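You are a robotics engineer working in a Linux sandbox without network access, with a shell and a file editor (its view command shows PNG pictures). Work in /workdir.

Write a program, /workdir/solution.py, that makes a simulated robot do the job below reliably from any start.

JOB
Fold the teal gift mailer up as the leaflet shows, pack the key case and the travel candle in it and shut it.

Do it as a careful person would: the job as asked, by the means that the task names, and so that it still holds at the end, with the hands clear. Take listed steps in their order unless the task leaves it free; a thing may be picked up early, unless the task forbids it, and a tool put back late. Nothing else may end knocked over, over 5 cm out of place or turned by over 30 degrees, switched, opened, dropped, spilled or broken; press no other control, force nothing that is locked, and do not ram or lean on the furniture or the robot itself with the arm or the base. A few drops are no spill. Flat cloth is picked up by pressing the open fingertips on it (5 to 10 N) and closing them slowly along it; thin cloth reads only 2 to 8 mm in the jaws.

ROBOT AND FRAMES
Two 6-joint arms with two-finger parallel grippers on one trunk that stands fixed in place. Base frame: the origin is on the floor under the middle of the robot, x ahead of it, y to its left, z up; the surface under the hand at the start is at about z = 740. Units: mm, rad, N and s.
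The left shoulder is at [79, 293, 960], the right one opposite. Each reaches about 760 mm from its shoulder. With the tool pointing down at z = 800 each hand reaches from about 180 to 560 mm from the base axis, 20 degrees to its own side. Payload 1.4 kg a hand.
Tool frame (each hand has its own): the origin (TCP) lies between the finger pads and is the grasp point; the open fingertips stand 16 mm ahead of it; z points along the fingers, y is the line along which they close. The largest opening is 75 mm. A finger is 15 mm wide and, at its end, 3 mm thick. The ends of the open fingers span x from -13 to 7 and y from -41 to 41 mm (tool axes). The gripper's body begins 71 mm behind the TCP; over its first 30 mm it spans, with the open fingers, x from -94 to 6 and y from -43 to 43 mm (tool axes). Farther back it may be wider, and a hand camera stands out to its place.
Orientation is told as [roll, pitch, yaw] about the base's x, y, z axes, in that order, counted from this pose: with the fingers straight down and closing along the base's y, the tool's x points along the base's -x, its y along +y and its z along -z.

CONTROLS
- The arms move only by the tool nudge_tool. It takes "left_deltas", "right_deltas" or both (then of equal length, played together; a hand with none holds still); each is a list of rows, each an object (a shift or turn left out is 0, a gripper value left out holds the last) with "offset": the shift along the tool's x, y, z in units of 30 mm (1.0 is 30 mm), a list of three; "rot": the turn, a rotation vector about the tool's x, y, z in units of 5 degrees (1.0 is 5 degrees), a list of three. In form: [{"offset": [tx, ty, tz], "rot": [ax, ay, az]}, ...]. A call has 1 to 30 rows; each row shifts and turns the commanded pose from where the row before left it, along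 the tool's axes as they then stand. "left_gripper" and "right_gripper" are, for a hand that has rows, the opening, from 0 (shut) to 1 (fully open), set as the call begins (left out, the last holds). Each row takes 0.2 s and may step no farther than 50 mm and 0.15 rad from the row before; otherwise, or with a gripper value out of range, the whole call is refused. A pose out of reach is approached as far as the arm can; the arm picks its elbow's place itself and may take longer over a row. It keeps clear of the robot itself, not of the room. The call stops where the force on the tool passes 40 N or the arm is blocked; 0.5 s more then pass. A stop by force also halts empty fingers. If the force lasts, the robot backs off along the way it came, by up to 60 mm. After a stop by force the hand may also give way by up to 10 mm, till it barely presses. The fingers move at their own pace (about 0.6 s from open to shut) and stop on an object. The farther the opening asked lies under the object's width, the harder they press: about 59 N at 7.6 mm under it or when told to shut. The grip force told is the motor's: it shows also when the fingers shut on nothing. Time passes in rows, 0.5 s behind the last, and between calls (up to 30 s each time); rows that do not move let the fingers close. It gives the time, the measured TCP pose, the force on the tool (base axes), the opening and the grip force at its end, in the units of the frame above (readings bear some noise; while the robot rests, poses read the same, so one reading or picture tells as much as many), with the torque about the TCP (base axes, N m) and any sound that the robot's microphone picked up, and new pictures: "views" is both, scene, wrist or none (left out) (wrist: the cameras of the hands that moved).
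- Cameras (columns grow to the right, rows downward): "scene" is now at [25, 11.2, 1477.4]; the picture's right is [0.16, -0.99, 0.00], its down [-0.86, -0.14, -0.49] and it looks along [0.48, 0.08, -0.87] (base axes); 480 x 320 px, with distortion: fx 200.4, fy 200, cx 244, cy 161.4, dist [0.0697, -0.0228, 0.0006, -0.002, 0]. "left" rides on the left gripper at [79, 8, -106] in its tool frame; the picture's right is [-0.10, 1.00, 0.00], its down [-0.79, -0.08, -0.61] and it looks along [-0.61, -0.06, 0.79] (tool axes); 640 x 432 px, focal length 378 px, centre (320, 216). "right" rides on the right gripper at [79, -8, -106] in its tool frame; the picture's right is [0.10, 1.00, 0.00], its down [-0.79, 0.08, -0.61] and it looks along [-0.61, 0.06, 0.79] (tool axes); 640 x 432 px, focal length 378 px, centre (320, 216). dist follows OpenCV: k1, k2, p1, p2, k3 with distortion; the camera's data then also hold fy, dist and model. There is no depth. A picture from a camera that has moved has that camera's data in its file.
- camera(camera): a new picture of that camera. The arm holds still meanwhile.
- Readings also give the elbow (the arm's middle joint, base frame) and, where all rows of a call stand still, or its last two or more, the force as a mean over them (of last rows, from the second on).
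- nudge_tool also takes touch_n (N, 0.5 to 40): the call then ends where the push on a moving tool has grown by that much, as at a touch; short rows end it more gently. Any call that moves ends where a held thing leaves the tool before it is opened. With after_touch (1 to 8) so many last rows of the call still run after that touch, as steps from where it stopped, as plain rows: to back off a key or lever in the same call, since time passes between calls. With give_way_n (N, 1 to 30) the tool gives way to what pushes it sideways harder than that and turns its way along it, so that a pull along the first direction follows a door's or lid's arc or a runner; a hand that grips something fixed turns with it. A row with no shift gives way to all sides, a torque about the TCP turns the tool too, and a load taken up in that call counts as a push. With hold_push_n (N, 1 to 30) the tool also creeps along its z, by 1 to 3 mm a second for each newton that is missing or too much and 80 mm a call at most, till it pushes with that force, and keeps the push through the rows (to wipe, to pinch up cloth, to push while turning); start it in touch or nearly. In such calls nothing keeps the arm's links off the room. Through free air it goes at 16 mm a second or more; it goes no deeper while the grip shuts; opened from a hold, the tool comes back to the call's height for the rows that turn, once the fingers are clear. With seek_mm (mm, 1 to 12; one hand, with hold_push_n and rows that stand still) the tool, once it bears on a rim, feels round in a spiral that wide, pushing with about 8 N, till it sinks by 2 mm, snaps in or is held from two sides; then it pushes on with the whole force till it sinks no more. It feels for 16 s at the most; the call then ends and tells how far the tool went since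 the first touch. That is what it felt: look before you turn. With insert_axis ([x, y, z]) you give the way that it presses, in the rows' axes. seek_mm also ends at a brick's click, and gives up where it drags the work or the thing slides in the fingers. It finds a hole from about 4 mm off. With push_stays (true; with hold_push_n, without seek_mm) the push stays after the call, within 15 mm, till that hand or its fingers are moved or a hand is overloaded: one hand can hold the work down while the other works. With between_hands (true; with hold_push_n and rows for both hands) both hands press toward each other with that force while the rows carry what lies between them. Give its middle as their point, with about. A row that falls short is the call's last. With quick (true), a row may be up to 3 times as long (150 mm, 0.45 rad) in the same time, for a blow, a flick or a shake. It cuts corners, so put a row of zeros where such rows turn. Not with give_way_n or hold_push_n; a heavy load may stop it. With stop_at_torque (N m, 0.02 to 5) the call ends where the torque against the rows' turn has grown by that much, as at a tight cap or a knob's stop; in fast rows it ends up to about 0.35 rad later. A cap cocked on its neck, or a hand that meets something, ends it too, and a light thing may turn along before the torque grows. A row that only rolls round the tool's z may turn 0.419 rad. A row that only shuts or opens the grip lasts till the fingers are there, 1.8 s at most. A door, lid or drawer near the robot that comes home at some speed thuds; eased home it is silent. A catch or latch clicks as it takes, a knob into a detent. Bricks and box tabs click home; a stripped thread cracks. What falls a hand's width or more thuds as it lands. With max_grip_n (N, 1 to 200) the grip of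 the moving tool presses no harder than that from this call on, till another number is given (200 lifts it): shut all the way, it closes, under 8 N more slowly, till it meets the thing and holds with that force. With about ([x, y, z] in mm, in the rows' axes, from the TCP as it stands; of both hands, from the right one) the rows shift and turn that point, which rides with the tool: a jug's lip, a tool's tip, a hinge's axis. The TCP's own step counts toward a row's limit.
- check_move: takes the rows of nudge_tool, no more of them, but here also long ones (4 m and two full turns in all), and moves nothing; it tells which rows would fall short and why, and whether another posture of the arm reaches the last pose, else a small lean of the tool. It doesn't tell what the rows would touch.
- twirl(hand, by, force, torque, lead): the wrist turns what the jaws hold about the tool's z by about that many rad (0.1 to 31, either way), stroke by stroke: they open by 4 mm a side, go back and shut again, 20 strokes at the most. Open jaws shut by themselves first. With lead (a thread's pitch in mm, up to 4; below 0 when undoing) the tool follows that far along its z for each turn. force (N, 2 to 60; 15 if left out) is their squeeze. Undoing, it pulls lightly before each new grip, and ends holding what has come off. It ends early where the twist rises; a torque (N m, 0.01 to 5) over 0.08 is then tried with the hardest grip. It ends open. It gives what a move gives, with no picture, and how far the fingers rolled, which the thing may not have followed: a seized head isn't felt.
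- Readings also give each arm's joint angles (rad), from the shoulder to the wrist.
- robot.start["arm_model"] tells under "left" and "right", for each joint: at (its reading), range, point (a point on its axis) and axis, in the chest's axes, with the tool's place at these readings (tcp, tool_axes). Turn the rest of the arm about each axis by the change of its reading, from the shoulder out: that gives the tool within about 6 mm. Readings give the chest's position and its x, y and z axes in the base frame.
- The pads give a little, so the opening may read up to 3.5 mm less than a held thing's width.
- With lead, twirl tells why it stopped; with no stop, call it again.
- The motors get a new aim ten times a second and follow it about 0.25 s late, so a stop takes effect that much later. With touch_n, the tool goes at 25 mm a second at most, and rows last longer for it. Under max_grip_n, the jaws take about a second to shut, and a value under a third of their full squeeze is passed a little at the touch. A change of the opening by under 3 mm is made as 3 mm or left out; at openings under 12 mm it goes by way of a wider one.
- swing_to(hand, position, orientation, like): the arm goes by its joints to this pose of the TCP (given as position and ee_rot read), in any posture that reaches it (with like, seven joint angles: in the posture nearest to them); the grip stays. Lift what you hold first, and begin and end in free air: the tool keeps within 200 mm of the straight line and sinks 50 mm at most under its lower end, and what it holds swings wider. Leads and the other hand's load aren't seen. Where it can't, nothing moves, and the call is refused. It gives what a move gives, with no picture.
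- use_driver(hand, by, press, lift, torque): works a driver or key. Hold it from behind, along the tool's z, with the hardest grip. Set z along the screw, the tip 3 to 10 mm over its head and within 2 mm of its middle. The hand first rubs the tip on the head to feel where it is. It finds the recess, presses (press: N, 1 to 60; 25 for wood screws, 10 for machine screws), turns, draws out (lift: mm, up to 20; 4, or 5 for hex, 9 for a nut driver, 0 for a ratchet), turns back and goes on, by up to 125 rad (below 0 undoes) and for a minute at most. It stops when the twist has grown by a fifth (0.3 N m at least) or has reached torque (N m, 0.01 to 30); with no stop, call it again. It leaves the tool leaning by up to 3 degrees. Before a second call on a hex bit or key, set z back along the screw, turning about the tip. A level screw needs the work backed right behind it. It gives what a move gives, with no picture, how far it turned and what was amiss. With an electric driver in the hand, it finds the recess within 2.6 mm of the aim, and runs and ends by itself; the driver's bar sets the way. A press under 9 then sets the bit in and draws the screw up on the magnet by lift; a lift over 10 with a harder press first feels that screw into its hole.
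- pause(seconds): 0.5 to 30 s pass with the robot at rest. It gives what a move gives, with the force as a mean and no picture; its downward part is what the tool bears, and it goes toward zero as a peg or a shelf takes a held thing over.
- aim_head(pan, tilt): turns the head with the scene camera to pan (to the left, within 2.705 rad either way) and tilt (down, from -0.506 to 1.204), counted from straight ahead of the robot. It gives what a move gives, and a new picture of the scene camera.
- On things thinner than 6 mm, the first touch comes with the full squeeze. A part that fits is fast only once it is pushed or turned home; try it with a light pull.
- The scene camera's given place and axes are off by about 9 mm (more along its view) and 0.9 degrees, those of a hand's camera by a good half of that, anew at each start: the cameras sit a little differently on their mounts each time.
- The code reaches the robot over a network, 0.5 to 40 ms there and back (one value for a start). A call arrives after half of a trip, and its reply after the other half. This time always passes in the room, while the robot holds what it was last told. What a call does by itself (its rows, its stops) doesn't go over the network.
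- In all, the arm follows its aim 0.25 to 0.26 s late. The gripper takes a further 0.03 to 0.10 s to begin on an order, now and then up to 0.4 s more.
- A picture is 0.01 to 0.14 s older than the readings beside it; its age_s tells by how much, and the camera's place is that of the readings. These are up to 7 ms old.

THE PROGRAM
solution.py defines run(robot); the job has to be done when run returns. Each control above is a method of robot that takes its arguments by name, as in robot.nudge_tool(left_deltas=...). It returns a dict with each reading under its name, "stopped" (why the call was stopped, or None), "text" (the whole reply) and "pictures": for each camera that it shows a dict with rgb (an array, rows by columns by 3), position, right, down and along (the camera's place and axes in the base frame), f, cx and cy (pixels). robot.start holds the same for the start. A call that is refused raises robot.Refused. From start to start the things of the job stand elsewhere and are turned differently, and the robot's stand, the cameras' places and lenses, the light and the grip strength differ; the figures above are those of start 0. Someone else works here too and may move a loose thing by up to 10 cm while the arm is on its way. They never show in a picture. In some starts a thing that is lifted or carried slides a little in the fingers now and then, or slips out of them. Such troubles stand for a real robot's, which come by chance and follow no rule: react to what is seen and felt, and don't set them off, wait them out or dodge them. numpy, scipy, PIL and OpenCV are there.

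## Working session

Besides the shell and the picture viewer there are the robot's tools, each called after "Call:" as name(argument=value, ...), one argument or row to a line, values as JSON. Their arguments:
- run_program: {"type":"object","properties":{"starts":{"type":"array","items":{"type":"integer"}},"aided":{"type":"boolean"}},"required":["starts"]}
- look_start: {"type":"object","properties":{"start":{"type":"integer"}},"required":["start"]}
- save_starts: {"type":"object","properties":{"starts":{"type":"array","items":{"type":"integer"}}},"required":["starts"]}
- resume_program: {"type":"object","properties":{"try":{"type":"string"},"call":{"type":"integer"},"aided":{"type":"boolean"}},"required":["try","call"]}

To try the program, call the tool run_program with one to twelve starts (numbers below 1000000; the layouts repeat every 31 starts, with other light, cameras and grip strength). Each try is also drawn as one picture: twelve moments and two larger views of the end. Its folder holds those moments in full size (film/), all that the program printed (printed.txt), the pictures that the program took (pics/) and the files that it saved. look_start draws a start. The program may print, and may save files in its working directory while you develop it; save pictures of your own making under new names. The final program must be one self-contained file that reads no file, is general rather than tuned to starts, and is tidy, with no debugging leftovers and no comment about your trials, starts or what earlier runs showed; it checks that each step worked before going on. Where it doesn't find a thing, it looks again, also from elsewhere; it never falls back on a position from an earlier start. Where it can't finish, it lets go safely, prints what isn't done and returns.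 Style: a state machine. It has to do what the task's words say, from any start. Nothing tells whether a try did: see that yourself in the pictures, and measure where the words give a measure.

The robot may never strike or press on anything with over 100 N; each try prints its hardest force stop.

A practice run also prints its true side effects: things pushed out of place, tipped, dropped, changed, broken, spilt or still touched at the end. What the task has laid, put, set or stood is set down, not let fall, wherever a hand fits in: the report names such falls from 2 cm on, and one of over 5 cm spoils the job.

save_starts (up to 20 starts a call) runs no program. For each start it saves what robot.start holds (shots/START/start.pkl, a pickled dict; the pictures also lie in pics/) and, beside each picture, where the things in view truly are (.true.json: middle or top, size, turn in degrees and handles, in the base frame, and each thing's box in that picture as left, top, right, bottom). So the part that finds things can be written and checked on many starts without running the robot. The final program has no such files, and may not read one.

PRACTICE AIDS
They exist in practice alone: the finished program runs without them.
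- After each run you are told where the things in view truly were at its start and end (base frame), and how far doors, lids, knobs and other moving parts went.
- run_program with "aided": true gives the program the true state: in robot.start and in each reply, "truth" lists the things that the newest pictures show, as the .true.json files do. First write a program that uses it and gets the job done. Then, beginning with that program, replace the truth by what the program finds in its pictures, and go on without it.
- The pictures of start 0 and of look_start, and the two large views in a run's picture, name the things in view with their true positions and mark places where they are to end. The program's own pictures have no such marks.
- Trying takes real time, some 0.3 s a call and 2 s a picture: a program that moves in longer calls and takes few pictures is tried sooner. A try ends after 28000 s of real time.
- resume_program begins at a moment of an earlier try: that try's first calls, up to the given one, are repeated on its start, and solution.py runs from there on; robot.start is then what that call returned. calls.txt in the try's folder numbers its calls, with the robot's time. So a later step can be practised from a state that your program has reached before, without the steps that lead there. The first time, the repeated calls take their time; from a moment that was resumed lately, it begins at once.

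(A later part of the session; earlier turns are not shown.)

```bash
cd /workdir; cat dev/lib_open.py
```

```text
# ---------------------------------------------------------------- finding and laying out

HEAD = (0.0, 1.05)          # pan and tilt
PIVOT = vec(0, 60, 0)       # the blank is turned about this point of it
# Height, yaw, lean and roll of a hand that looks at the blank, and the points by which the blank may be drawn along.
LOOKS = ((130, -50, 5, 0), (70, -20, 15, 20), (70, -90, 0, -10), (90, -70, 25, 10), (60, 0, 5, 35))
PRESS_POINTS = vec(*mirrored([(0, -72), (60, -80), (105, -73), (178, -24), (178, 0), (178, 24), (120, 0), (105, 75),
                              (92, 168), (50, 168), (35, 228)]), (0, 60), (0, 228))
FRONT_ON = (420, 0)         # where the mailer is worked on once its front wall faces the robot
PACKING_LEAN = 35
CARRY_HEIGHT = 35


def pivot_of(place):
    return place[:2] + (rot_z(place[2]) @ PIVOT)[:2]


def place_with(pivot, yaw):
    return vec(*(pivot - (rot_z(yaw) @ PIVOT)[:2]), yaw)


def on_blank(points, place):
    """Which of these points of the table lie well inside the rim of the flat blank at this place."""
    card = cv2.erode(cv2.dilate(blank_mask(2.0, 250, 0), np.ones((3, 3))), np.ones((7, 7)))
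    x, y = np.clip(np.round((points - place[:2]) @ rot_z(place[2])[:2, :2] / 2).astype(int) + 250, 0, 500).T
    return card[y, x] > 0


def apart(a, b):
    """About how far the mailer's rim lies apart at these two places."""
    return np.linalg.norm(a[:2] - b[:2]) + 2.5 * abs(wrap(a[2] - b[2]))


def way_through(*places):
    """Places close together, on straight lines from each of these to the next."""
    return [places[0]] + [place for a, b in zip(places, places[1:]) for place in np.linspace(a, b, int(apart(a, b) / 16) + 2)[1:]]


class Grasp:
    """How an arm takes an item: where the hand's back faces, its lean, and how far along the item its tips lie."""

    def __init__(self, arm, heading, lean, along):
        self.arm, self.heading, self.lean, self.along = arm, heading, lean, along

    def goal(self, at, height, turned=0.0, push=0.0):
        return Site(self.arm, at, self.heading + turned).goal(self.along, 0, height, 0, self.lean, push=(0, 0, -push))

    def view_of(self, at):
        """A goal from which the hand's camera sees the item: with the hand steep if it reaches that, else drawn back."""
        steep, back = (Site(self.arm, at, self.heading).goal(self.along - 80 * np.tan(np.radians(lean)), 0, 85, 0, lean)
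                       for lean in (min(self.lean, 8), self.lean))
        return steep if self.arm.can([steep]) else back


class Layout:
    """Knows where things are, and moves the flat blank and the items about."""

    def __init__(self, robot):
        self.body = Body(robot)
        self.left, self.right = self.arms = self.body.arms
        self.play, self.mishaps = self.body.play, (Failure, robot.Refused, ValueError, cv2.error)
        self.place = self.leaflet = self.work_place = self.turning_way = self.first_pivot = None
        self.angles = dict.fromkeys(CREASES, 0.0)
        self.items = make_items()
        self.series = []

    def attempt(self, action, *args):
        """Whether the action goes through."""
        try:
            action(*args)
        except self.mishaps as trouble:
            self.trace('attempt', trouble)
            return False
        return True

    def other(self, arm):
        return self.right if arm is self.left else self.left

    def aside(self, arm, ahead=280, out=490):
        """The path that takes a hand out of the scene camera's view of the table."""
        goal = arm.within_reach(Site(arm).goal(ahead, out, 240))
        return arm.path().push(NO_PUSH).over(goal, 170 if self.angles['back'] > 10 else 90)

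    def hands_aside(self, *at):
        self.play(*(self.aside(arm, *at) for arm in self.arms))

    def viewpoints(self):
        """Pictures of the table: first as things stand, then with the hands and the head elsewhere."""
        yield self.body.look()
        for pan, ahead, out in ((0, 280, 490), (0.35, 380, 570), (-0.35, 280, 330)):
            self.hands_aside(ahead, out)
            self.body.aim_head(pan, HEAD[1])
            view = self.body.look()
            self.body.aim_head(*HEAD)
            yield view
        self.hands_aside()

    # ------------------------------------------------------------ keeping off the leaflet

    def clearest(self, ways, margin, **angles):
        """The first of these lists of places along which the mailer keeps this far off the leaflet, or else the best."""
        if self.leaflet is None:
            return ways[0]
        frames, (corner, axes) = panel_frames({**self.angles, **angles}), box_frame(self.leaflet)
        rim = np.concatenate([RIMS[name][0][::4] @ R.T + t for name, (R, t) in frames.items()])

        def gap(place):
            origin, turned = box_frame(place)
            points = (rim @ turned.T + origin - corner) @ axes
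            points = points[:, :2] - points[:, 2:] * (np.tan(np.radians(LEAFLET_LEAN)), 0)
            return np.linalg.norm(points - np.clip(points, 0, LEAFLET_FOOT), axis=1).min()

        return max(ways, key=lambda way: min(margin, *map(gap, way)))

    def plan(self, view):
        """Chooses where the blank gets its front and back walls, and along which way it is then turned to the robot."""
        self.leaflet, ahead = find_leaflet(view), max(478, near_edge(view) + 168)
        (start,), end = self.clearest([[vec(ahead, y, 180)] for y in range(-30, -111, -10)], 28), vec(*FRONT_ON, 270)
        stops = [[]] + [[vec(end[0], y, 180), vec(end[0], y, 270)] for y in range(int(start[1]), -221, -15)]
        self.work_place = start
        self.turning_way = self.clearest([way_through(start, *between, end) for between in stops], 18, front=80, back=75)
        self.first_pivot = self.next_pivot()
        self.trace('plan', self.leaflet, start, self.turning_way[len(self.turning_way) // 2])

    def next_pivot(self):
        """Where the blank's pivot is to go: to the work place, but first to where there is room to turn."""
        miss = wrap(self.work_place[2] - self.place[2])
        pivot, yaws = pivot_of(self.work_place) - (abs(miss) > 60) * vec(25, 10), self.place[2] + np.linspace(0, miss, 25)
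        offsets = sorted(np.mgrid[0:31:15, 0:101:20].reshape(2, -1).T, key=np.linalg.norm) if abs(miss) > 8 else [0]
        return pivot_of(self.clearest([[place_with(pivot - offset, yaw) for yaw in yaws] for offset in offsets], 18)[0])

    # ------------------------------------------------------------ the flat blank

    def find_blank(self):
        """Learns where the flat blank lies, and gives the picture that showed it."""
        for view in self.viewpoints():
            place, seen = search_blank(view, (450, -30), 300, np.arange(-180, 180, 5.0))
            place, _ = search_blank(view, place, 12, place[2] + np.arange(-4, 5.0), 2.0)
            shape, _ = fine_fit(view, Shape(place), ())
            self.trace('blank', shape.place, seen)
            if seen > 0.75 and camera_over_blank(view, shape.place):
                self.place = shape.place
                return view
        raise Failure('the flat blank is not to be seen')

    def fit_mounts(self):
        """Learns how each hand's camera sits, from its fingers against the table."""
        for ahead, out, height in ((380, 330, 150), (360, 430, 110), (400, 250, 110)):
            arms = [arm for arm in self.arms if not arm.mount_fitted]
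            if arms:
                self.play(*(arm.path(75).over(Site(arm).goal(ahead, out, height), 100) for arm in arms))
            for arm in arms:
                mount = fit_mount(arm.name, [self.body.look(arm)])
                arm.mount, arm.mount_fitted = mount or arm.mount, bool(mount)
                self.trace('mount', arm.mount[0], arm.mount_fitted)

    def look_goal(self, arm, height, yaw, lean, roll):
        """A goal within reach from which the hand's camera looks as squarely at the blank as it can."""
        p, R, _ = Site(arm).goal(0, 0, height, yaw, lean, roll)
        eye, along = p + R @ arm.mount[0], R @ arm.mount[1][:, 2]
        best = pivot_of(self.place) - (eye + along * (TABLE - eye[2]) / along[2])[:2]
        best[0] = min(best[0], 430)
        goals = (Site(arm, at).goal(0, 0, height, yaw, lean, roll) for at in np.linspace(best, (380, 200 * arm.side), 12))
        return next((goal for goal in goals if arm.can([goal])), None)

    def calibrate_on_blank(self, looks):
        """Looks at the blank with both hands' cameras, and fits the arms and the scene camera to what they see."""
        before, sightings = self.place, []
        for arm in self.arms:
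            for goal in filter(None, (self.look_goal(arm, *look) for look in looks)):
                self.play(arm.path(75).over(goal, 60), self.aside(self.other(arm)))
                view = self.body.look(arm)
                found = camera_over_blank(view, search_blank(view, before, 50, before[2] + np.arange(-12, 13.0, 2))[0])
                sightings += [(view, found)] if found else []
            self.play(self.aside(arm))
        view = self.find_blank()
        head = camera_over_blank(view, self.place)
        counts = [sum(seen.arm is arm for seen, _ in sightings) for arm in self.arms]
        expect(apart(before, self.place) <= 4, 'the blank has been moved')
        expect(min(counts) >= 2, 'the blank does not show clearly')
        self.series.append((before, sightings))
        places, misfit = calibrate(self.arms, self.series)
        self.trace('calibrated', counts, places[-1], misfit)
        if misfit > 2.5:
            self.series.pop()
            raise Failure('the pictures of the blank do not agree')
        self.place = places[-1]
        origin, axes = box_frame(self.place)
        self.body.correct_head(view, origin + axes @ head[0], axes @ head[1])

    def drawing(self, arm, track):
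        """The goals with which a hand presses on the blank and draws it along the track; None if out of reach."""
        pushes = np.c_[2.6 * unit(np.gradient(track, axis=0)) * (1, arm.side), np.full(len(track), -6)]
        options = ([Site(arm, at).goal(0, 0, 3, 0, lean, roll, push=push) for at, push in zip(track, pushes)]
                   for lean in (14, 26, 3, 40, -10) for roll in (12, 28))
        return next((goals for goals in options if arm.can(goals[::4])), None)

    def strokes(self):
        """Ways to draw the blank toward the work place, the best first. It takes two hands far apart to turn it."""
        miss, start = wrap(self.work_place[2] - self.place[2]), pivot_of(self.place)
        shift = self.next_pivot() - start

        def tracks(limit, slip):
            """The press points' tracks that stay on the card, even if the blank falls so many eighths of the way behind."""
            by = np.clip(miss, -limit, limit)
            places = [place_with(start + t * shift, self.place[2] + t * by) for t in np.linspace(0, 1.15, 9)]
            own = np.stack([PRESS_POINTS @ rot_z(place[2])[:2, :2].T + place[:2] for place in places], 1)
            return own[on_blank(own[:, -1], places[8 - slip])]

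        for limit, slip in ((50, 2), (30, 2), (30, 0)) if np.linalg.norm(shift) < 70 else ((10, 2), (10, 0)):
            own = tracks(limit, slip)
            span = (own[:, None, :, 1] - own[None, :, :, 1]).min(-1)
            for i, k in zip(*np.unravel_index(np.argsort(-span, None)[:50], span.shape)):
                if span[i, k] > 170:
                    yield {self.left: own[i], self.right: own[k]}
        for track in sorted(tracks(0, 0), key=lambda track: np.linalg.norm(track[0] - start)):
            yield {self.left if track[4, 1] > 0 else self.right: track}

    def slide_blank(self):
        """Makes the best stroke that the arms reach."""
        for tracks in self.strokes():
            ways = {arm: self.drawing(arm, track) for arm, track in tracks.items()}
            if all(ways.values()):
                self.play(*(arm.path(0).over((way[0][0] + (0, 0, 18), way[0][1], NO_PUSH), 50) for arm, way in ways.items()))
                self.play(*(arm.path().shift((0, 0, -18), step=9).push((0, 0, -6)).to(*way, step=16)
                            for arm, way in ways.items()))
                self.play(*(self.aside(arm, 320, 400) for arm in ways))
                return
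        raise Failure('the blank is out of reach')

    # ------------------------------------------------------------ the items

    def find(self, item):
        """Learns where the item lies, and gives the picture that showed it."""
        for view in self.viewpoints():
            others = [other.place for other in self.items if other is not item and other.place is not None]
            place, score = find_item(view, item, (450, 0), 620, others)
            self.trace('item', item.name, place, score)
            if score > 0.5:
                item.place = place
                return view
        raise Failure('the %s is not to be seen' % item.name)

    def room_needed(self, grid):
        """For each point of the grid, how far it lies outside the room that the mailer and the fingertips need."""
        pivot, step = self.first_pivot, grid[0, 1, 0] - grid[0, 0, 0]
        circles = [(pivot, 245), (pivot_of(self.work_place), 245)] + [(place[:2], 235) for place in self.turning_way]
        needed = np.any([np.linalg.norm(grid - centre, axis=-1) < radius for centre, radius in circles], 0).astype(np.uint8)
        for shift in np.linspace((0, 0), pivot - pivot_of(self.place), 8):
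            for *_, outline in PANELS.values():
                corners = outline @ rot_z(self.place[2])[:2, :2].T + self.place[:2] + shift - grid[0, 0]
                cv2.fillPoly(needed, [np.round(corners / step).astype(np.int32)], 1)
        return cv2.distanceTransform(1 - needed, cv2.DIST_L2, 5) * step

    def in_the_way(self, item, view):
        grid = free_table(view)[0]
        nearest = np.linalg.norm(grid - item.place[:2], axis=-1).argmin()
        return self.room_needed(grid).flat[nearest] < item.radius + 12

    def grasp_for(self, item, for_packing):
        """The best way to take the item that the robot allows, or None."""
        headings = np.arange(-180, 180, 10.0) if item.round else wrap(item.place[2] + vec(0, 180))
        leans = (PACKING_LEAN,) if for_packing else (30, 20, 40, 10, 50, 0, -12, -22)
        shifts = (0,) if for_packing or item.round else (0, 22, -22)
        options = [(abs(heading) / 3 + abs(lean - PACKING_LEAN) + 2 * abs(shift) + 150 * (arm.side * item.place[1] < 0),
                    Grasp(arm, heading, lean, shift + item.grip_at * lean / PACKING_LEAN))
                   for arm in self.arms for heading in headings for lean in leans for shift in shifts]
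        for _, grasp in sorted(options, key=lambda option: option[0]):
            goals = [grasp.view_of(item.place), grasp.goal(item.place, 35), grasp.goal(item.place, 6)]
            if grasp.arm.can(goals, 12) and self.body.allows(grasp.arm, goals):
                return grasp
        return None

    def approach(self, item, grasp):
        """Brings the open fingers just over the item, after a close look at where it lies now."""
        arm = grasp.arm
        self.play(arm.path(75).over(grasp.view_of(item.place), 100), self.aside(self.other(arm)))
        place, score = find_item(self.body.look(arm), item, item.place, 50)
        self.trace('close look', item.name, arm.name, grasp.heading, grasp.lean, place, score)
        expect(score > 0.45 and np.linalg.norm(place[:2] - item.place[:2]) < 22, 'the %s is no longer there' % item.name)
        item.place = place
        grasp.heading += 0 if item.round else wrap(place[2] - grasp.heading, 180)
        self.play(arm.path().to(grasp.goal(place, 32), step=20))
        self.body.settle(arm, within=1.5)

    def pick(self, item, grasp):
        """Takes the item. If it doesn't show clearly between the fingers, the hand first looks again from above."""
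        arm = grasp.arm
        self.approach(item, grasp)
        still, score = find_item(self.body.look(arm), item, item.place, 20)
        self.trace('last look', item.name, still, score)
        if score < 0.35 or np.linalg.norm(still[:2] - item.place[:2]) > 12:
            self.approach(item, grasp)
        self.play(arm.path().to(grasp.goal(item.place, 7), step=8))
        expect(arm.tip()[2] < TABLE + 13, 'the fingers have come down on the %s' % item.name)
        self.play(arm.path(0).wait(3), max_grip_n=30)
        self.trace('gripped', arm.tip(), arm.width)
        self.check_hold(arm, item)
        arm.load = item, arm.goal
        self.play(arm.path().shift((0, 0, 11), step=6))
        self.check_hold(arm, item)

    def check_hold(self, arm, item):
        expect(-6 < arm.width - item.width < 3, 'the %s is not in the hand' % item.name)

    def let_go(self, arm, opening):
        arm.load = None
        self.play(arm.path(opening).push(NO_PUSH).wait(2), max_grip_n=200)

    def put_back(self, arm):
        """Sets what the hand still holds down where it was taken."""
        (item, taken), arm.load = arm.load, None
        if abs(arm.width - item.width) < 6:
            self.play(arm.path().over((taken[0] + (0, 0, 12), *taken[1:]), CARRY_HEIGHT).to(taken, step=4))
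            self.let_go(arm, 75)

    def free_spots(self, view, item):
        """Places on the bare table, out of the way, where the item can lie; the best come first."""
        grid, bare = free_table(view)
        bare = cv2.morphologyEx(bare.astype(np.uint8), cv2.MORPH_CLOSE, np.ones((2, 2), np.uint8))
        bare[np.linalg.norm(grid - item.place[:2], axis=-1) < item.radius + 25] = 1
        room = np.minimum(cv2.distanceTransform(bare, cv2.DIST_L2, 5) * 8 - 5, self.room_needed(grid) - 25)
        spots = grid[room > item.radius]
        cost = np.linalg.norm(np.abs(spots) - (400, 380), axis=-1) + 0.5 * np.linalg.norm(spots - item.place[:2], axis=-1)
        return spots[np.argsort(cost)]

    def set_aside(self, item, view):
        """Carries the item, just over the table, to a free place where it is easy to take."""
        spots, grasp = self.free_spots(view, item), self.grasp_for(item, False)
        expect(grasp, 'the %s is out of reach' % item.name)
        self.pick(item, grasp)
        arm, others = grasp.arm, [other.place[:2] for other in self.items if other is not item and other.place is not None]
        for spot in spots[spots[:, 1] * arm.side > 0][:600:6]:
            track = np.linspace(item.place[:2], spot, 9)
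            height = CARRY_HEIGHT if any(np.linalg.norm(track - other, axis=1).min() < 150 for other in others) else 18
            for turned in (-grasp.heading, -grasp.heading / 2, 0):
                way = [grasp.goal(at, height, turned * k / 8) for k, at in enumerate(track)]
                if arm.can(way[2:]) and self.body.allows(arm, way, 0):
                    self.play(arm.path().to(*way, step=24, turn_step=5))
                    self.check_hold(arm, item)
                    self.play(arm.path().to(grasp.goal(spot, 12, turned), step=8).to(grasp.goal(spot, 6, turned, 1), step=3))
                    self.let_go(arm, 75)
                    self.trace('set aside', spot, turned)
                    self.play(self.aside(arm))
                    return
        raise Failure('there is no free place for the %s' % item.name)
```

```bash
cd /workdir; cat dev/lib_run.py; cat dev/lib_geom.py
```

```text
# ---------------------------------------------------------------- the state machine

State = namedtuple('State', 'work visits loose')
STATES = {      # what a state does, how often it may be entered, and which creases may have moved when it has failed
    'survey': State('finding the blank', 4, None),
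    'clear_table': State('moving the items out of the way', 9, None),
    'line_up': State('laying the blank straight', 18, None),
    'calibrate': State('measuring the blank', 4, None),
    'front_wall': State('raising the front wall', 4, ['front']),
    'back_wall': State('raising the back wall', 4, ['back']),
    'turn_round': State('turning the mailer', 3, ['back']),
    'left_ears': State('folding in the left ears', 3, ['back', ('back ear', -1), ('front ear', -1)]),
    'right_ears': State('folding in the right ears', 3, ['back', ('back ear', 1), ('front ear', 1)]),
    'right_wall': State('rolling in the right wall', 4, ['back', ('outer', 1), ('inner', 1)]),
    'left_wall': State('rolling in the left wall', 4, ['back', ('outer', -1), ('inner', -1)]),
    'pack': State('packing the candle and the key case', 12, []),
    'left_wing': State("folding the lid's left wing", 3, [('wing', -1)]),
    'right_wing': State("folding the lid's right wing", 3, [('wing', 1)]),
    'tuck_flap': State('folding the tuck flap', 3, ['lid', 'tuck']),
    'shut': State('shutting the lid', 4, ['lid', 'tuck'])}


class Machine(Job):
    """Each state does its part, checks it and names the state that follows."""

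    def __init__(self, robot):
        super().__init__(robot)
        self.clicks_before, self.packed, self.filled = 0, 0, 0.0

    def run(self, state='survey'):
        visits, failed = Counter(), False
        while state != 'done':
            visits[state] += 1
            if visits[state] > STATES[state].visits:
                print('Not done:', '; '.join(STATES[name].work for name in list(STATES)[list(STATES).index(state):]))
                return
            try:
                self.trace('==', state)
                if failed and STATES[state].loose is not None:
                    self.look_over(*STATES[state].loose)
                state, failed = getattr(self, state)(), False
            except self.mishaps as trouble:
                print('%s: %s' % (STATES[state].work, trouble))
                self.trace('FAIL', trouble)
                failed = True
                self.let_all_go()
        print('The mailer is folded, packed and shut.')

    def let_all_go(self):
        """After a mishap: sets down what is carried and takes the hands away, the one that holds the mailer last."""
        for arm in sorted(self.arms, key=lambda arm: arm not in self.body.moved_last):
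            if arm.load:
                self.attempt(self.put_back, arm)
            if arm.tip()[2] < TABLE + 225:
                self.attempt(self.let_go, arm, arm.width + 16 * (arm.width > 1))
                if not self.attempt(self.play, arm.path().shift(vec(0, 0, 15) - 60 * arm.goal[1][:, 2], step=12)):
                    self.attempt(self.play, arm.path().shift((0, 0, 60), step=12))
        for arm in self.arms:
            for at in ((280, 490), (360, 420)):
                if self.attempt(self.play, self.aside(arm, *at)) and self.attempt(self.body.renew_aim, arm):
                    break

    def survey(self):
        self.hands_aside()
        self.body.aim_head(*HEAD)
        self.fit_mounts()
        self.hands_aside()
        self.find_blank()
        self.calibrate_on_blank(LOOKS[:3])
        self.plan(self.body.look())
        return 'clear_table'

    def clear_table(self):
        views = [self.find(item) for item in self.items]
        for item, view in zip(self.items, views):
            if self.in_the_way(item, view):
                self.set_aside(item, view)
                return 'clear_table'
        return 'line_up'

    def line_up(self):
        self.find_blank()
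        if apart(self.place, self.work_place) < 20:
            return 'calibrate'
        self.slide_blank()
        return 'line_up'

    def calibrate(self):
        self.calibrate_on_blank(LOOKS)
        return 'front_wall'

    def front_wall(self):
        self.raise_front()
        self.hands_off()
        self.look_over('front')
        expect(self.angles['front'] > 76, 'the front wall does not stand')
        return 'back_wall'

    def back_wall(self):
        self.raise_back()
        self.hands_off()
        self.look_over('back')
        expect(self.angles['back'] > 72, 'the back wall does not stand')
        return 'turn_round'

    def turn_round(self):
        self.face_front()
        self.hands_off()
        self.look_over('back')
        expect(apart(self.place, vec(*FRONT_ON, -90)) < 35, 'the mailer does not face the robot')
        return 'left_ears'

    def ears(self, arm):
        names = [(wall + ' ear', -arm.side) for wall in ('back', 'front')]
        self.hold_floor(self.other(arm))
        for wall, name in zip(('back', 'front'), names):
            if self.angles[name] < 55:
                self.fold_ear(arm, wall)
        self.hands_off()
        self.look_over('back', *names)
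        expect(all(self.angles[name] > 55 for name in names), 'an ear is not folded in')
        self.angles.update(dict.fromkeys(names, 86.0))

    def left_ears(self):
        self.ears(self.left)
        return 'right_ears'

    def right_ears(self):
        self.ears(self.right)
        return 'right_wall'

    def side_wall(self, arm):
        holder, outer = self.other(arm), ('outer', -arm.side)
        if self.angles[outer] < 20:
            self.hold_floor(holder)
            self.raise_side(arm)
            self.hands_off()
            self.look_over('back', outer)
            expect(self.angles[outer] > 20, 'the side wall has not come up')
        self.hold_lid(holder)
        self.fit_box(self.body.look(), ())
        if arm is self.right:
            self.nudge_front(arm)
        if self.angles[outer] < 80:
            self.clicks_before = self.body.clicks
        (self.roll_side_again if self.angles['top', -arm.side] > 25 else self.roll_side)(arm)
        smooth = self.seat_tab(arm)
        self.release_lid(holder)
        self.hands_off()
        self.look_over('back', outer)
        expect(smooth and self.angles[outer] > 80, "the side wall's tab is not in its slot")
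        self.press_side(arm)
        self.hands_off()
        self.look_over('back', outer)
        expect(self.angles[outer] > 80 and self.body.clicks > self.clicks_before, 'the side wall is not locked')
        self.angles.update({outer: 90, ('top', -arm.side): 84, ('inner', -arm.side): 95, 'front': 89, 'back': 89})

    def right_wall(self):
        self.side_wall(self.right)
        return 'left_wall'

    def left_wall(self):
        self.side_wall(self.left)
        self.hands_aside()
        self.look_over(('outer', 1))
        return 'pack' if self.angles['outer', 1] > 80 else 'right_wall'

    def pack(self):
        area = self.filled_area()
        self.trace('filled', area)
        if area > self.filled + 700:
            self.filled, self.packed = area, self.packed + 1
        if self.packed == len(self.items):
            return 'left_wing'
        item = self.items[self.packed]
        view = self.find(item)
        grasp = self.grasp_for(item, True)
        if grasp:
            self.pick(item, grasp)
            self.put_in(grasp.arm, item, (-1, 1)[self.packed])
        else:
            self.set_aside(item, view)
        self.hands_aside()
        self.look_over()
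        return 'pack'

    def wing(self, arm):
        holder, name = self.other(arm), ('wing', -arm.side)
        self.hold_wall(holder, FRONT_ON)
        self.fold_wing(arm)
        self.release_wall(holder)
        self.hands_off()
        self.look_over(name)
        expect(self.angles[name] > 72, 'a wing of the lid is not folded')

    def left_wing(self):
        self.wing(self.left)
        return 'right_wing'

    def right_wing(self):
        self.wing(self.right)
        return 'tuck_flap'

    def tuck_flap(self):
        nearer = 0 if self.leaflet is None else np.clip(520 - self.leaflet[0], 0, 32)
        self.hold_wall(self.right, (475 - nearer, -90 - 2 * nearer))
        self.fold_tuck(self.left)
        self.play(self.stand_by(self.left))
        self.slide_box(self.right, (402, 20))
        self.release_wall(self.right)
        self.hands_off()
        self.look_over('lid', 'tuck')
        expect(self.angles['tuck'] > 35, 'the tuck flap is not folded')
        return 'shut'

    def shut(self):
        if self.angles['lid'] < 64:
            self.tuck_in(self.left)
        if self.angles['lid'] < 86:
            self.press_lid(self.left)
        self.hands_aside()
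        self.look_over('lid')
        self.play(self.aside(self.right))
        expect(self.angles['lid'] > 85, 'the lid is not shut')
        return 'done'
"""Folds the gift mailer as its leaflet shows, packs the travel candle and the key case in it and shuts it.

The flat blank is found with the scene camera and serves as a target for calibrating both arms and all cameras.
From then on a model of the mailer's panels is fitted to a picture after each fold, which checks that fold and
tells the hands where the next one is. The order of the work is the state machine at the end of this file.
"""
import re
from collections import Counter, namedtuple

import numpy as np
import cv2
from scipy.ndimage import map_coordinates
from scipy.optimize import least_squares
from scipy.spatial.transform import Rotation

# ---------------------------------------------------------------- geometry
# Lengths are in mm and angles in degrees, joint angles of the arms in rad.

TABLE = 740.0
SIDE = {'left': 1, 'right': -1}
DOWN = np.diag([-1.0, 1.0, -1.0])


def vec(*a):
    return np.array(a, float)


def unit(v):
    return v / (np.linalg.norm(v, axis=-1, keepdims=True) + 1e-12)


def turn(v):
    """Rotation matrix of a rotation vector in degrees."""
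    return cv2.Rodrigues(np.radians(np.asarray(v, float)))[0]


def turn_of(R):
    """Rotation vector in degrees of a rotation matrix."""
    return np.degrees(Rotation.from_matrix(R).as_rotvec())


def rot_x(a):
    return turn((a, 0, 0))


def rot_y(a):
    return turn((0, a, 0))


def rot_z(a):
    return turn((0, 0, a))


def wrap(a, period=360.0):
    return (a + period / 2) % period - period / 2


def blend(a, b, t):
    """The pose (and push, if any) that lies the share t of the way from a to b."""
    return (a[0] + (b[0] - a[0]) * t, a[1] @ turn(turn_of(a[1].T @ b[1]) * t),
            *(x + (y - x) * t for x, y in zip(a[2:], b[2:])))


def polar(r, a):
    return vec(r * np.cos(np.radians(a)), r * np.sin(np.radians(a)))


# ---------------------------------------------------------------- arm kinematics

JOINT_LOW = vec(-2.583, -1.535, 0.45, -1.535, 0.035, -2.059)
JOINT_HIGH = vec(3.019, 2.059, 3.054, 1.535, 3.106, 2.059)


def arm_ik(hand, p, R):
    """The joint angles at which the tool reads this pose."""
    s = SIDE[hand]
    wrist = p - 44 * R[:, 0] - 166.3 * R[:, 2] - vec(60, 300 * s, 960)
    swing = np.arctan2(wrist[1], wrist[0])
    out = vec(np.cos(swing), np.sin(swing), 0)
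    z = R[:, 2]
    lean = np.arcsin(np.clip(z[1] * out[0] - z[0] * out[1], -1, 1))
    pitch = np.arctan2(-z[2], z @ out)
    r, e = wrist @ out - 20 - 74 * np.cos(pitch), wrist[2] + 74 * np.sin(pitch)
    upper, fore, d = 264.0, np.hypot(245, 60), np.hypot(r, e)
    d = min(d, upper + fore - 0.01)
    q2 = np.pi / 2 - np.arctan2(e, r) - np.arccos((upper ** 2 + d ** 2 - fore ** 2) / (2 * upper * d))
    q3 = np.pi - np.arccos((upper ** 2 + fore ** 2 - d ** 2) / (2 * upper * fore)) + np.arctan2(60, 245)
    x0 = -np.sin(pitch) * out - vec(0, 0, np.cos(pitch))
    roll = np.arctan2(np.cross(x0, R[:, 0]) @ z, x0 @ R[:, 0])
    return vec(-s * swing, q2, q3, pitch - q2 - q3 + np.pi / 2, np.pi / 2 + s * lean, -s * roll)


def arm_chain(hand, q, longer=(0, 0, 0)):
    """Shoulder, elbow, wrist, wrist centre and the tool pose at these joint angles."""
    s, a = SIDE[hand], np.degrees(q)
    R = rot_z(-s * a[0])
    shoulder = vec(60, 300 * s, 960) + 20 * R[:, 0]
    R = R @ rot_y(a[1])
    elbow = shoulder + (264 + longer[0]) * R[:, 2]
    R = R @ rot_y(a[2] - 90)
    wrist = elbow + R @ vec(245 + longer[1], 0, 60)
    R = R @ rot_y(a[3] - 90)
    centre = wrist - (74 + longer[2]) * R[:, 2]
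    R = R @ rot_x(s * (a[4] - 90)) @ rot_z(s * a[5]) @ DOWN
    return shoulder, elbow, wrist, centre, (centre + R @ vec(44, 0, 166.3), R)


# What separates the read pose from the true one: joint offsets, flex under gravity, link lengths,
# shift and tilt of the arm's foot, shift and turn of the hand. Usual values and their spread:
ERROR_MEAN = np.r_[np.zeros(6), 0.4, -0.5, 1.1, np.zeros(14)]
ERROR_SPREAD = np.r_[0.7, 0.8, 1.0, 2.0, 1.5, 4.0, 0.4, 0.8, 0.4, 1, 1, 0.5, 5, 4, 3, 0.4, 0.4, 0.8, 0.8, 1.2, 0.5, 0.5, 0.3]
BACKLASH = np.radians([0.13, 0.04, 0.03, 0.07, 0.08, 0.05])


def true_pose(hand, q, way, err):
    """The tool's true pose at the read joint angles q, which were reached going this way."""
    q = q + np.radians(err[:6]) - BACKLASH * way
    fore = q[1] + q[2] - np.pi / 2
    load = np.cumsum([0.25 * np.cos(fore + q[3]), 0.6 * np.cos(fore), 0.9 * np.sin(q[1])])
    q[1:4] += np.radians(err[6:9] * vec(load[2], load[1], 4 * load[0]))
    p, R = arm_chain(hand, q, err[9:12])[-1]
    foot, tilt = vec(60, 300 * SIDE[hand], 960), turn((err[15], err[16], 0))
    return foot + tilt @ (p + R @ err[17:20] - foot) + err[12:15], tilt @ R @ turn(err[20:23])


# ---------------------------------------------------------------- the hand

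TIP = 14.6      # how far the fingertips stand ahead of the TCP
FINGER_EDGE = np.array([(8.7, 20.2, -48.8), (8.6, 19.1, -46), (8.7, 6.1, -14.9), (6.5, 2.5, TIP),
                        (6.5, 0, TIP), (-6.7, 0, TIP), (-34, 0, -25)])
MOUNT_AXES = {'left': np.array([[-0.0973, -0.7871, -0.6091], [0.9953, -0.0769, -0.0597], [0, -0.612, 0.7909]]),
              'right': np.array([[0.0973, -0.7871, -0.6091], [0.9953, 0.0769, 0.0597], [0, -0.612, 0.7909]])}


# ---------------------------------------------------------------- the mailer
# Its frame: origin on the table under the middle of the floor, x to its right wall, y to its lid.

CARD = 2.6


def mirrored(half):
    return half + [(-x, y) for x, y in half[::-1] if x]


def make_panels():
    """name: (parent, a point of the crease, its axis, outline). The outlines lie in the flat blank."""
    notch = [(10.5 * np.sin(a), -110 + 10.5 * np.cos(a)) for a in np.radians([0, 30, 60, 90])]
    corner = [(49.9 + 22 * np.cos(a), 240.4 + 22 * np.sin(a)) for a in np.radians([0, 22, 45, 68, 90])]
    panels = {
        'floor': (None, (0, 0), (1, 0), mirrored([(88.2, -51.5), (88.2, 51.5)])),
        'front': ('floor', (0, -51.5), (-1, 0), mirrored(notch + [(85, -110), (85, -51.5)])),
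        'back': ('floor', (0, 51.5), (1, 0), mirrored([(85, 51.5), (85, 110.4)])),
        'lid': ('back', (0, 110.4), (1, 0), mirrored([(76.9, 110.4), (76.9, 210.3)])),
        'tuck': ('lid', (0, 210.3), (1, 0), mirrored([(71.9, 210.3)] + corner))}
    ear = [(85, 54.8), (128.5, 54.8), (131.8, 58), (131.8, 92.3), (107, 106.6), (85, 108.1)]
    wing = [(76.9, 113), (84, 113.8), (92, 117.2), (104, 126), (114, 137), (126.3, 155), (126.3, 185.7), (76.9, 203.3)]
    for s in (1, -1):
        for name, parent, x, outline in (
                ('outer', 'floor', 88.2, [(88.2, -52.6), (147.4, -52.6), (147.4, 52.6), (88.2, 52.6)]),
                ('top', ('outer', s), 147.4, [(147.4, -48.6), (154.1, -48.3), (154.1, 48.3), (147.4, 48.6)]),
                ('inner', ('top', s), 154.1, [(154.1, -48.3), (210.4, -45.5), (210.4, 45.5), (154.1, 48.3)]),
                ('front ear', 'front', 85, [(x, -y) for x, y in ear[::-1]]),
                ('back ear', 'back', 85, ear),
                ('wing', 'lid', 76.9, wing)):
            panels[name, s] = (parent, (s * x, 0), (0, -s), [(s * a, b) for a, b in outline[::s]])
    return {n: (parent, vec(*at, CARD / 2), vec(*axis, 0), np.array(outline, float))
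            for n, (parent, at, axis, outline) in panels.items()}


PANELS = make_panels()
CREASES = list(PANELS)[1:]


def panel_frames(angles):
    """For each panel the turn and shift that take it from the flat blank to its folded place."""
    frames = {'floor': (np.eye(3), np.zeros(3))}
    for name in CREASES:
        parent, at, axis, _ = PANELS[name]
        (R, t), fold = frames[parent], turn(axis * angles[name])
        frames[name] = R @ fold, t + R @ (at - fold @ at)
    return frames


def box_frame(place):
    """Origin and axes of the mailer at the place (x, y, yaw)."""
    return vec(place[0], place[1], TABLE), rot_z(place[2])
```

```bash
cd /workdir; cat dev/dry.py; echo ------; cat dev/sweep.py; echo -----; cat /tmp/m4.py; echo ----; cat /tmp/m5.py; echo ----; cat dev/dbg.py; cat dev/mk.sh; cat dev/tidy.py; cat dev/x.py
```

```text
# offline dry run: perfect arms, prints reach margins and clearances for each play()
import sys,pickle
src=''.join(open('/workdir/dev/'+f).read() for f in ('lib_geom.py','lib_see.py','lib_fit.py','lib_arm.py','lib_open.py','lib_job.py','lib_run.py','extra.py') if __import__('os').path.exists('/workdir/dev/'+f))
exec(src)
from scipy.spatial import ConvexHull
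np.set_printoptions(precision=1,suppress=True,linewidth=170)
def short(c): return c[:2] if isinstance(c, str) else ''.join(w[0] for w in c[0].split()) + 'LR'[c[1] > 0]
PTS={}
for n,(pa,at,ax,ol) in PANELS.items():
    g=np.stack(np.meshgrid(np.arange(ol[:,0].min(),ol[:,0].max(),6),np.arange(ol[:,1].min(),ol[:,1].max(),6)),-1).reshape(-1,2)
    g=[p for p in g if cv2.pointPolygonTest(ol.astype('f4'),tuple(map(float,p)),False)>0]
    for a,b in zip(ol,np.roll(ol,-1,0)): g+=list(np.linspace(a,b,int(np.linalg.norm(b-a)/2.5)+2))
    PTS[n]=np.c_[np.array(g),np.full(len(g),1.3)]
HC={}
def hulls(w):
    w=round(w)
    if w not in HC:
        H=hand_hulls(w);pts=[]
        for h in H:
            c=ConvexHull(h)
            for s in c.simplices:
                for a,b in((0,1),(1,2),(0,2)):pts+=list(np.linspace(h[s[a]],h[s[b]],6))
        HC[w]=[ConvexHull(h).equations for h in H],np.unique(np.round(pts),axis=0)
    return HC[w]
PART=['tip','fing','tip','fing','rail','body','wrist','cam']
def gap(goal,w,pts):
    l=(pts-goal[0])@goal[1];d=[(l@e[:,:3].T+e[:,3]).max(1).min() for e in hulls(w)[0]];k=int(np.argmin(d));return d[k],PART[k]
def world_pts(place,angles):
    o,A=box_frame(place);return {n:(PTS[n]@R.T+t)@A.T+o for n,(R,t) in panel_frames(angles).items()}
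class Fake:
    class Refused(Exception):pass
    def __init__(s):
        s.start=pickle.load(open('/workdir/shots/3/start.pkl','rb'))
class Dry(Machine):
    verbose=True
    def __init__(s,place,**angles):
        Machine.__init__(s,Fake());s.place=vec(*place);s.play=s.body.play=s.fake_play;s.body.settle=lambda*a,**k:None;s.t=0;s.body.pause=s.fake_pause;s.body.look=lambda*a:None
        for a in s.arms:a.goal=Site(a).goal(330,300,140);a.q=a.joints_for(a.goal)
    def fake_pause(s,t):s.t+=t
    def trace(s,label,*m):
        if s.verbose:print('--',label,round(s.t))
    def look_over(s,*a,**k):pass
    def confirm(s,*a,**k):pass
    def fake_play(s,*paths,**o):
        n=max(1,*(len(p.goals) for p in paths));s.t+=0.2*n+0.5*np.ceil(n/30);W=world_pts(s.place,s.angles);out=[]
        for p in paths:
            p.wait(n-len(p.goals))
            if p.grip is not None:p.arm.width=max(p.grip,4.5*('max_grip_n' in o))
        G={a:[a.goal]*n for a in s.arms};G.update({p.arm:p.goals for p in paths})
        for p in paths:
            a=p.arm;Q=np.array([a.joints_for(g) for g in p.goals]);m=np.minimum(Q-JOINT_LOW,JOINT_HIGH-Q);k,j=np.unravel_index(m.argmin(),m.shape)
            t=f'{a.name[0].upper()}'
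            if m.min()<0.15:t+=f' JOINT{j+1} {m.min():.2f}@{k}'
            C=[arm_chain(a.name,q+a.jacobian(q)@g[2]/JOINT_STIFFNESS)[-1] for q,g in zip(Q,p.goals)]
            for nm,at,top in (('WRISTX',(-44,0,-166.3),975),('CAMX',(79,0,-106),900)):
                wx=min([999]+[x[0] for x in (c[0]+c[1]@at for c in C) if x[2]<top])
                if wx<220:t+=f' {nm} {wx:.0f}'
            low=min(((hulls(a.width)[1][hulls(a.width)[1][:,2]<-20]@g[1].T+g[0])[:,2].min()-TABLE) for g in p.goals)
            if low<22:t+=f' low {low:.0f}'
            for name,pts in W.items():
                if np.ptp(pts[:,2])<3 and pts[:,2].max()<TABLE+4:continue
                d=[gap(g,a.width,pts) for g in p.goals];k=int(np.argmin([x[0] for x in d]))
                if d[k][0]<9:t+=f' {short(name)}:{d[k][1]} {d[k][0]-1.3:.0f}@{k}'
            out.append(t)
        d=[min(gap(l,s.left.width,hulls(s.right.width)[1]@r[1].T+r[0])[0],gap(r,s.right.width,hulls(s.left.width)[1]@l[1].T+l[0])[0]) for l,r in zip(G[s.left],G[s.right])]
        wr=min(np.linalg.norm((l[0]-44*l[1][:,0]-166.3*l[1][:,2])-(r[0]-44*r[1][:,0]-166.3*r[1][:,2])) for l,r in zip(G[s.left],G[s.right]))
        if min(d)<70 or wr<170:out.append(f'HANDS {min(d):.0f}@{np.argmin(d)} wr {wr:.0f}')
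        for p in paths:p.arm.goal=p.end;p.arm.q=p.arm.q_goal=p.arm.joints_for(p.end)
        if s.verbose:print(f'   n={n}',' | '.join(out))

SHOTS=[]
def draw(j,goals=None,label='',views=((0,15),(90,8),(0,89)),size=330,sc=0.72):
    """orthographic pictures (azimuth from the robot's side, elevation) of box and hands"""
    o,A=box_frame(j.place);polys=[]
    for n,(R,t) in panel_frames(j.angles).items():
        P=(np.c_[PANELS[n][3],np.full(len(PANELS[n][3]),1.3)]@R.T+t)@A.T+o;polys.append((P,(120,110,20),True))
    for a,col in ((j.left,(60,60,220)),(j.right,(60,160,60))):
        g=(goals or {}).get(a,a.goal)
        for h in hand_hulls(a.width):polys.append((h@g[1].T+g[0],col,False))
    ims=[]
    for az,el in views:
        V=rot_z(az)@rot_y(el);im=np.full((size,size,3),255,'uint8');c=o+(0,0,90)
        for P,col,fill in polys:
            q=(P-c)@V;uv=np.round((np.c_[-q[:,1],-q[:,2]]*sc+size/2)*4).astype('i4')
            if not fill:uv=cv2.convexHull(uv)
            ov=im.copy();cv2.fillPoly(ov,[uv],col,shift=2);im=cv2.addWeighted(ov,0.13,im,0.87,0);cv2.polylines(im,[uv],True,col,1,cv2.LINE_AA,2)
        ims.append(im)
    im=np.vstack(ims);cv2.putText(im,label,(3,14),0,0.5,(0,0,0),1);SHOTS.append(im)
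def save_shots():cv2.imwrite('/workdir/v/a.png',np.hstack(SHOTS))
------
# dry run of the states from front_wall on: points swept by hands and mailer, per state; clearance to the leaflet
exec(open('/workdir/dev/dry.py').read())
def leaf_gap(pts,x,depth=215):
    l=(pts-vec(x[0],x[1],TABLE))@rot_z(x[2]);a=np.radians(31)
    d=np.stack([np.maximum(l[:,2]*np.sin(a)-l[:,0]*np.cos(a),np.maximum(l[:,0]-depth,l[:,2]-265)),np.maximum(-l[:,1],l[:,1]-414)],1)
    return np.where((d>0).all(1),np.linalg.norm(d,axis=1),d.max(1))
class Sweep(Dry):
    verbose=False
    def __init__(s,place):
        Dry.__init__(s,place);s.swept={};s.state=None;s.worst={};s.fit_box=lambda*a:True;s.body.allows=lambda*a,**k:True;s.last=vec(*place)
    def add(s,key,p): s.swept.setdefault((s.state,key),[]).append(p[(p[:,0]>430)&(p[:,1]>-130)])
    def fake_play(s,*paths,**o):
        for p in paths:
            a=p.arm;p.wait(max(0,1-len(p.goals)))
            if p.grip is not None:a.width=max(p.grip,4.5*('max_grip_n' in o))
            Q=np.array([a.joints_for(g) for g in p.goals]);m=np.minimum(Q-JOINT_LOW,JOINT_HIGH-Q).min()
            C=[arm_chain(a.name,q+a.jacobian(q)@g[2]/JOINT_STIFFNESS)[-1] for q,g in zip(Q,p.goals)]
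            body=min(min([999]+[x[0] for x in (c[0]+c[1]@at for c in C) if x[2]<top]) for at,top in (((-44,0,-166.3),975),((79,0,-106),900)))
            w=s.worst.setdefault((s.state,a.name[0]),[9,999]);w[0]=min(w[0],m);w[1]=min(w[1],body)
            for g in p.goals[::2]+p.goals[-1:]:s.add(a.name[0],hulls(a.width)[1][::2]@g[1].T+g[0])
            a.goal=p.end;a.q=a.q_goal=Q[-1]
        s.add('box',np.concatenate([v[::5] for v in world_pts(s.place,s.angles).values()]))
    def go(s,*states):
        for st in states:
            s.state=st;s.body.clicks+=1
            if st.endswith('_wall') and st[:4] in('left','righ'):s.clicks_before=-1;s.press_side=lambda a,f=Machine.press_side:(setattr(s.body,'clicks',s.body.clicks+1),f(s,a))
            getattr(s,st)()
        s.swept={k:np.concatenate(v) for k,v in s.swept.items()};return s
    def gaps(s,x,below=20): return {k:g for k,p in s.swept.items() if len(p) for g in [leaf_gap(p,x).min()] if g<below}
ALL=[k for k in list(STATES)[list(STATES).index('front_wall'):] if k in ('front_wall','back_wall','turn_round','left_ears','right_ears','right_wall','left_wall','left_wing','right_wing','tuck_flap','shut')]
-----
exec(open('/workdir/dev/sweep.py').read())
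LF=pickle.load(open('/workdir/dev/leaf2.pkl','rb'));import json
def planned(k):
    x,edge=LF[k];t=json.load(open(f'/workdir/shots/{k}/pics/000_scene.true.json'))['things'];t=[a for a in t if a['name']=='teal gift mailer'][0]
    j=Sweep((*t['centre'][:2],t['yaw']));g=Layout.plan.__globals__;g['find_leaflet']=lambda v:x;g['near_edge']=lambda v:edge;j.plan(None);return j
if __name__=='__main__':
  for k in sorted(LF,key=lambda k:LF[k][0][0]+0.6*LF[k][0][1]):
    j=planned(k);w=np.array(j.turning_way);txt=f'L{k} {LF[k][0].round()} from {j.place} pivot {j.first_pivot} work {j.work_place[:2]} turn y {w[:,1].min():.0f} n {len(w)} mid {w[np.abs(w[:,2]-225).argmin(),:2]}'
    if len(sys.argv)>1 and str(k) in sys.argv[1:]:
        j.place=j.work_place.copy();j.go(*ALL);txt+='\n    '+' '.join(f'{a}/{b}:{v:.0f}' for (a,b),v in j.gaps(LF[k][0]).items())+'\n    '+' '.join(f'{a}/{b}:{v[0]:.2f},{v[1]:.0f}' for (a,b),v in j.worst.items() if v[0]<0.15 or v[1]<220)
    print(txt)
----
__name__='x'
exec(open('/tmp/m4.py').read())
def boxgap(j,place,x,**a):
    return leaf_gap(np.concatenate([v[::3] for v in world_pts(place,{**j.angles,**a}).values()]),x).min()
for k in sorted(LF,key=lambda k:LF[k][0][0]+0.6*LF[k][0][1]):
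    j=planned(k);x=LF[k][0];w=np.array(j.turning_way)
    g0=[boxgap(j,place_with(p,j.place[2]),x) for p in np.linspace(pivot_of(j.place),j.first_pivot,15)]
    g1=min(boxgap(j,place_with(j.first_pivot,a),x) for a in j.place[2]+np.linspace(0,wrap(180-j.place[2]),30))
    g2=min(boxgap(j,p,x,front=80,back=75) for p in w)
    if min(min(g0),g1,g2)<35:print(f'L{k} start {g0[0]:.0f} shift {min(g0):.0f} turn {g1:.0f} face {g2:.0f} pivot {j.first_pivot} work y {j.work_place[1]} mid {w[np.abs(w[:,2]-225).argmin(),:2]}')
class Tell(Sweep):
    def trace(s,label,*m): s.label=label
    def fake_play(s,*paths,**o):
        for p in paths:
            if p.goals:
                g=[leaf_gap(hulls(p.arm.width if p.grip is None else p.grip)[1]@q[1].T+q[0],s.x).min() for q in p.goals];k=int(np.argmin(g))
                if g[k]<15:print('  ',s.state,'after',s.label,p.arm.name,f'{g[k]:.0f} at {k}/{len(g)} tip',p.goals[k][0]+TIP*p.goals[k][1][:,2])
        Sweep.fake_play(s,*paths,**o)
j=planned(8);j.__class__=Tell;j.x=LF[8][0];j.label='';j.place=j.work_place.copy();j.go(*ALL)
print(' '.join(f'{a}/{b}:{v[0]:.2f},{v[1]:.0f}' for (a,b),v in j.worst.items() if v[0]<0.3 or v[1]<220))
----


# ---------------------------------------------------------------- development only
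import pickle, os, copy
np.set_printoptions(precision=1, suppress=True, linewidth=170)
LOG = []; PICS = []; TRUTH = {}
NAMES = {'front wall': 'front', 'back wall': 'back', 'lid': 'lid', 'tuck flap': 'tuck'}
for _w, _s in (('left', -1), ('right', 1)):
    NAMES.update({f'{_w} {a}': (b, _s) for a, b in (('outer wall', 'outer'), ('wall top', 'top'), ('inner wall', 'inner'), ('front ear', 'front ear'), ('back ear', 'back ear'), ('lid wing', 'wing'))})
def short(c): return c[:2] if isinstance(c, str) else ''.join(w[0] for w in c[0].split()) + 'LR'[c[1] > 0]
DUMMY = {h + k: v for h in SIDE for k, v in (('_position', (330, 300 * SIDE[h], 900)), ('_ee_rot', (0, 0, 0)), ('_width', 0), ('_contact_force', (0, 0, 0)))}
class Spy:
    def __init__(s, robot):
        s.r = robot; s.start = dict(DUMMY, **robot.start); s.Refused = robot.Refused; s.n = 0; s.body = s.job = None; s.time = 0; s.eat(robot.start)
    def eat(s, r):
        s.time = r.get('time', s.time)
        for t in r.get('truth') or []: TRUTH[t['name'].replace('teal gift mailer', '').strip()] = dict(t, n=s.n)
        for l in r.get('text', '').split('\n'):
            if s.n and ('sound' in l or 'heard' in l or 'click' in l or 'thud' in l): note('   SOUND', s.n + OFFSET[0], l[:150])
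    def __getattr__(s, name):
        def call(**kw):
            r = getattr(s.r, name)(**kw); s.n += 1; s.eat(r)
            e = dict(n=s.n + OFFSET[0], name=name, reply={k: v for k, v in r.items() if k != 'pictures'})
            if s.body: e['arms'] = {a.name: dict(sent=a.sent, goal=a.goal, way=a.way.copy(), lead=a.lead.copy(), err=a.err.copy(), mount=a.mount, q=a.q, width=a.width) for a in s.body.arms}
            if s.job:
                e['job'] = copy.deepcopy({k: v for k, v in s.job.__dict__.items() if k not in ('body', 'left', 'right', 'arms', 'play', 'spy', 'series', 'items', 'only', 'mishaps') and not callable(v)})
                e['items'] = [dict(i.__dict__) for i in s.job.items]; e['body'] = dict(head_fix=s.body.head_fix, clicks=s.body.clicks)
            e['kw'] = kw; LOG.append(e)
            for c, p in (r.get('pictures') or {}).items(): PICS.append(dict(p, cam=c, log=len(LOG) - 1, n=s.n + OFFSET[0]))
            return r
        return call
def true_angles(since=-1): return {c: TRUTH[n]['now'] for n, c in NAMES.items() if n in TRUTH and TRUTH[n]['n'] > since}
def true_place(n):
    t = TRUTH['']; P = [(0, 0)]; Q = [t['centre'][:2]]
    for name, c in NAMES.items():
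        if name in TRUTH and TRUTH[name]['n'] == t['n'] and PANELS[c][0] == 'floor': P.append(PANELS[c][1][:2]); Q.append(TRUTH[name]['pivot'][:2])
    P, Q = np.array(P, float), np.array(Q, float)
    return least_squares(lambda x: np.r_[(P @ rot_z(x[2])[:2, :2].T + x[:2] - Q).ravel(), x[2] - t['yaw']], vec(*t['centre'][:2], t['yaw'])).x
def dump(): pickle.dump((LOG, PICS), open('log.pkl', 'wb'))
OFFSET = [0]
import builtins
FILE = []
def note(*a):
    FILE.append(' '.join(f'{x:.2f}' if isinstance(x, float) else str(x) for x in a)); open('trace.txt', 'w').write('\n'.join(FILE) + '\n')
class Dev(Machine):
    quiet = False; only = ()
    def __init__(s, robot):
        s.spy = Spy(robot); Machine.__init__(s, s.spy); s.spy.body = s.body; s.spy.job = s; s.bias = np.zeros(3)
    def trace(s, label, *more):
        if s.quiet: return
        a = true_angles(s.spy.n - 1); t = TRUTH.get('', {})
        if label in ('==', 'FAIL', 'attempt'): return note(label, s.spy.n + OFFSET[0], *more)
        note(f'{s.spy.n + OFFSET[0]} {s.spy.time:.0f}s', label, *more, ' '.join(f'{short(c)}={v:.0f}' for c, v in a.items() if abs(v) > 1.6 and (not s.only or short(c) in s.only)), '|', *((true_place(0), t['tilt'] or '') if t.get('n') == s.spy.n else ()),
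              *(vec(*TRUTH[i.name]['centre'], TRUTH[i.name]['yaw']) for i in s.items if any(m is i.name for m in more) and i.name in TRUTH))
    def checkpoint(s, name): print('CHECKPOINT', name, 'call', s.spy.n + OFFSET[0])
    def restore(s, run, call):
        log = pickle.load(open(f'/workdir/runs/{run}/log.pkl', 'rb'))[0]; e = [e for e in log if e['n'] == call][0]; OFFSET[0] = call
        s.__dict__.update(e.get('job', {})); s.body.__dict__.update(e.get('body', {}))
        for i, d in zip(s.items, e.get('items', ())): i.__dict__.update(d)
        for a in s.arms:
            a.__dict__.update(e['arms'][a.name]); a.q_goal = a.joints_for(a.goal)
            if 'now the measured' in str([x for x in log if x['n'] == call][0]['reply'].get('stopped')): print('RESTORED AT A STOP')
            a.update([x for x in log if x['n'] <= call and 'left_position' in x['reply']][-1]['reply'])
def run(robot):
    job = Dev(robot)
    try: experiment(job)
    except Failure as e: print('FAIL', e)
    finally: dump()
#!/bin/bash
# mk.sh exp.py : library + debug + experiment -> solution.py
cd /workdir; cat dev/lib_geom.py dev/lib_see.py dev/lib_fit.py dev/lib_arm.py dev/lib_open.py dev/lib_job.py $(ls dev/lib_run.py 2>/dev/null) dev/dbg.py $1 > solution.py; python3 -m py_compile solution.py
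# python3 dev/tidy.py [out] : the library without its trace lines -> the final solution.py
import ast, sys, builtins
out = sys.argv[1] if len(sys.argv) > 1 else '/workdir/solution.py'
src = ''.join(open('/workdir/dev/lib_%s.py' % f).read() for f in ('geom', 'see', 'fit', 'arm', 'open', 'job', 'run'))
src = '\n'.join(l for l in src.split('\n') if not l.strip().startswith('self.trace('))
src = src.replace('''except self.mishaps as trouble:
            return False''', '''except self.mishaps:
            return False''')
src = src.rstrip('\n') + '\n\n\ndef run(robot):\n    Machine(robot).run()\n'
assert 'trace' not in src and 'truth' not in src and 'open(' not in src
tree = ast.parse(src)
loads = {n.id for n in ast.walk(tree) if isinstance(n, ast.Name) and isinstance(n.ctx, ast.Load)}
attrs = {n.attr for n in ast.walk(tree) if isinstance(n, ast.Attribute) and isinstance(n.ctx, ast.Load)}
strings = {n.value for n in ast.walk(tree) if isinstance(n, ast.Constant) and isinstance(n.value, str)}
known = set(dir(builtins))
for n in ast.walk(tree):
    if isinstance(n, (ast.FunctionDef, ast.ClassDef)):
        known.add(n.name)
        if n.name not in loads | attrs | strings and not n.name.startswith('__') and n.name != 'run': print('unused', n.name)
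    if isinstance(n, ast.Name) and isinstance(n.ctx, ast.Store): known.add(n.id)
    if isinstance(n, ast.arg): known.add(n.arg)
    if isinstance(n, ast.alias): known.add(n.asname or n.name); (n.asname or n.name) in loads or print('unused import', n.name)
    if isinstance(n, ast.ExceptHandler) and n.name: known.add(n.name)
    if isinstance(n, ast.Attribute) and isinstance(n.ctx, ast.Store) and n.attr not in attrs: print('unused attribute', n.attr)
    if isinstance(n, ast.FunctionDef):
        used = {m.id for m in ast.walk(n) if isinstance(m, ast.Name) and isinstance(m.ctx, ast.Load)}
        made = {m.id for m in ast.walk(n) if isinstance(m, ast.Name) and isinstance(m.ctx, ast.Store)} | {a.arg for a in n.args.args}
        if made - used - {'_', 'self'}: print('unused in', n.name, made - used - {'_', 'self'})
for n in tree.body:
    if isinstance(n, ast.Assign):
        for t in ast.walk(n.targets[0]):
            if isinstance(t, ast.Name) and t.id not in loads: print('unused constant', t.id)
print('unknown names', loads - known, '| lines', src.count('\n'), '| longest', max(map(len, src.split('\n'))))
open(out, 'w').write(src)
def experiment(j):
    j.run()
```

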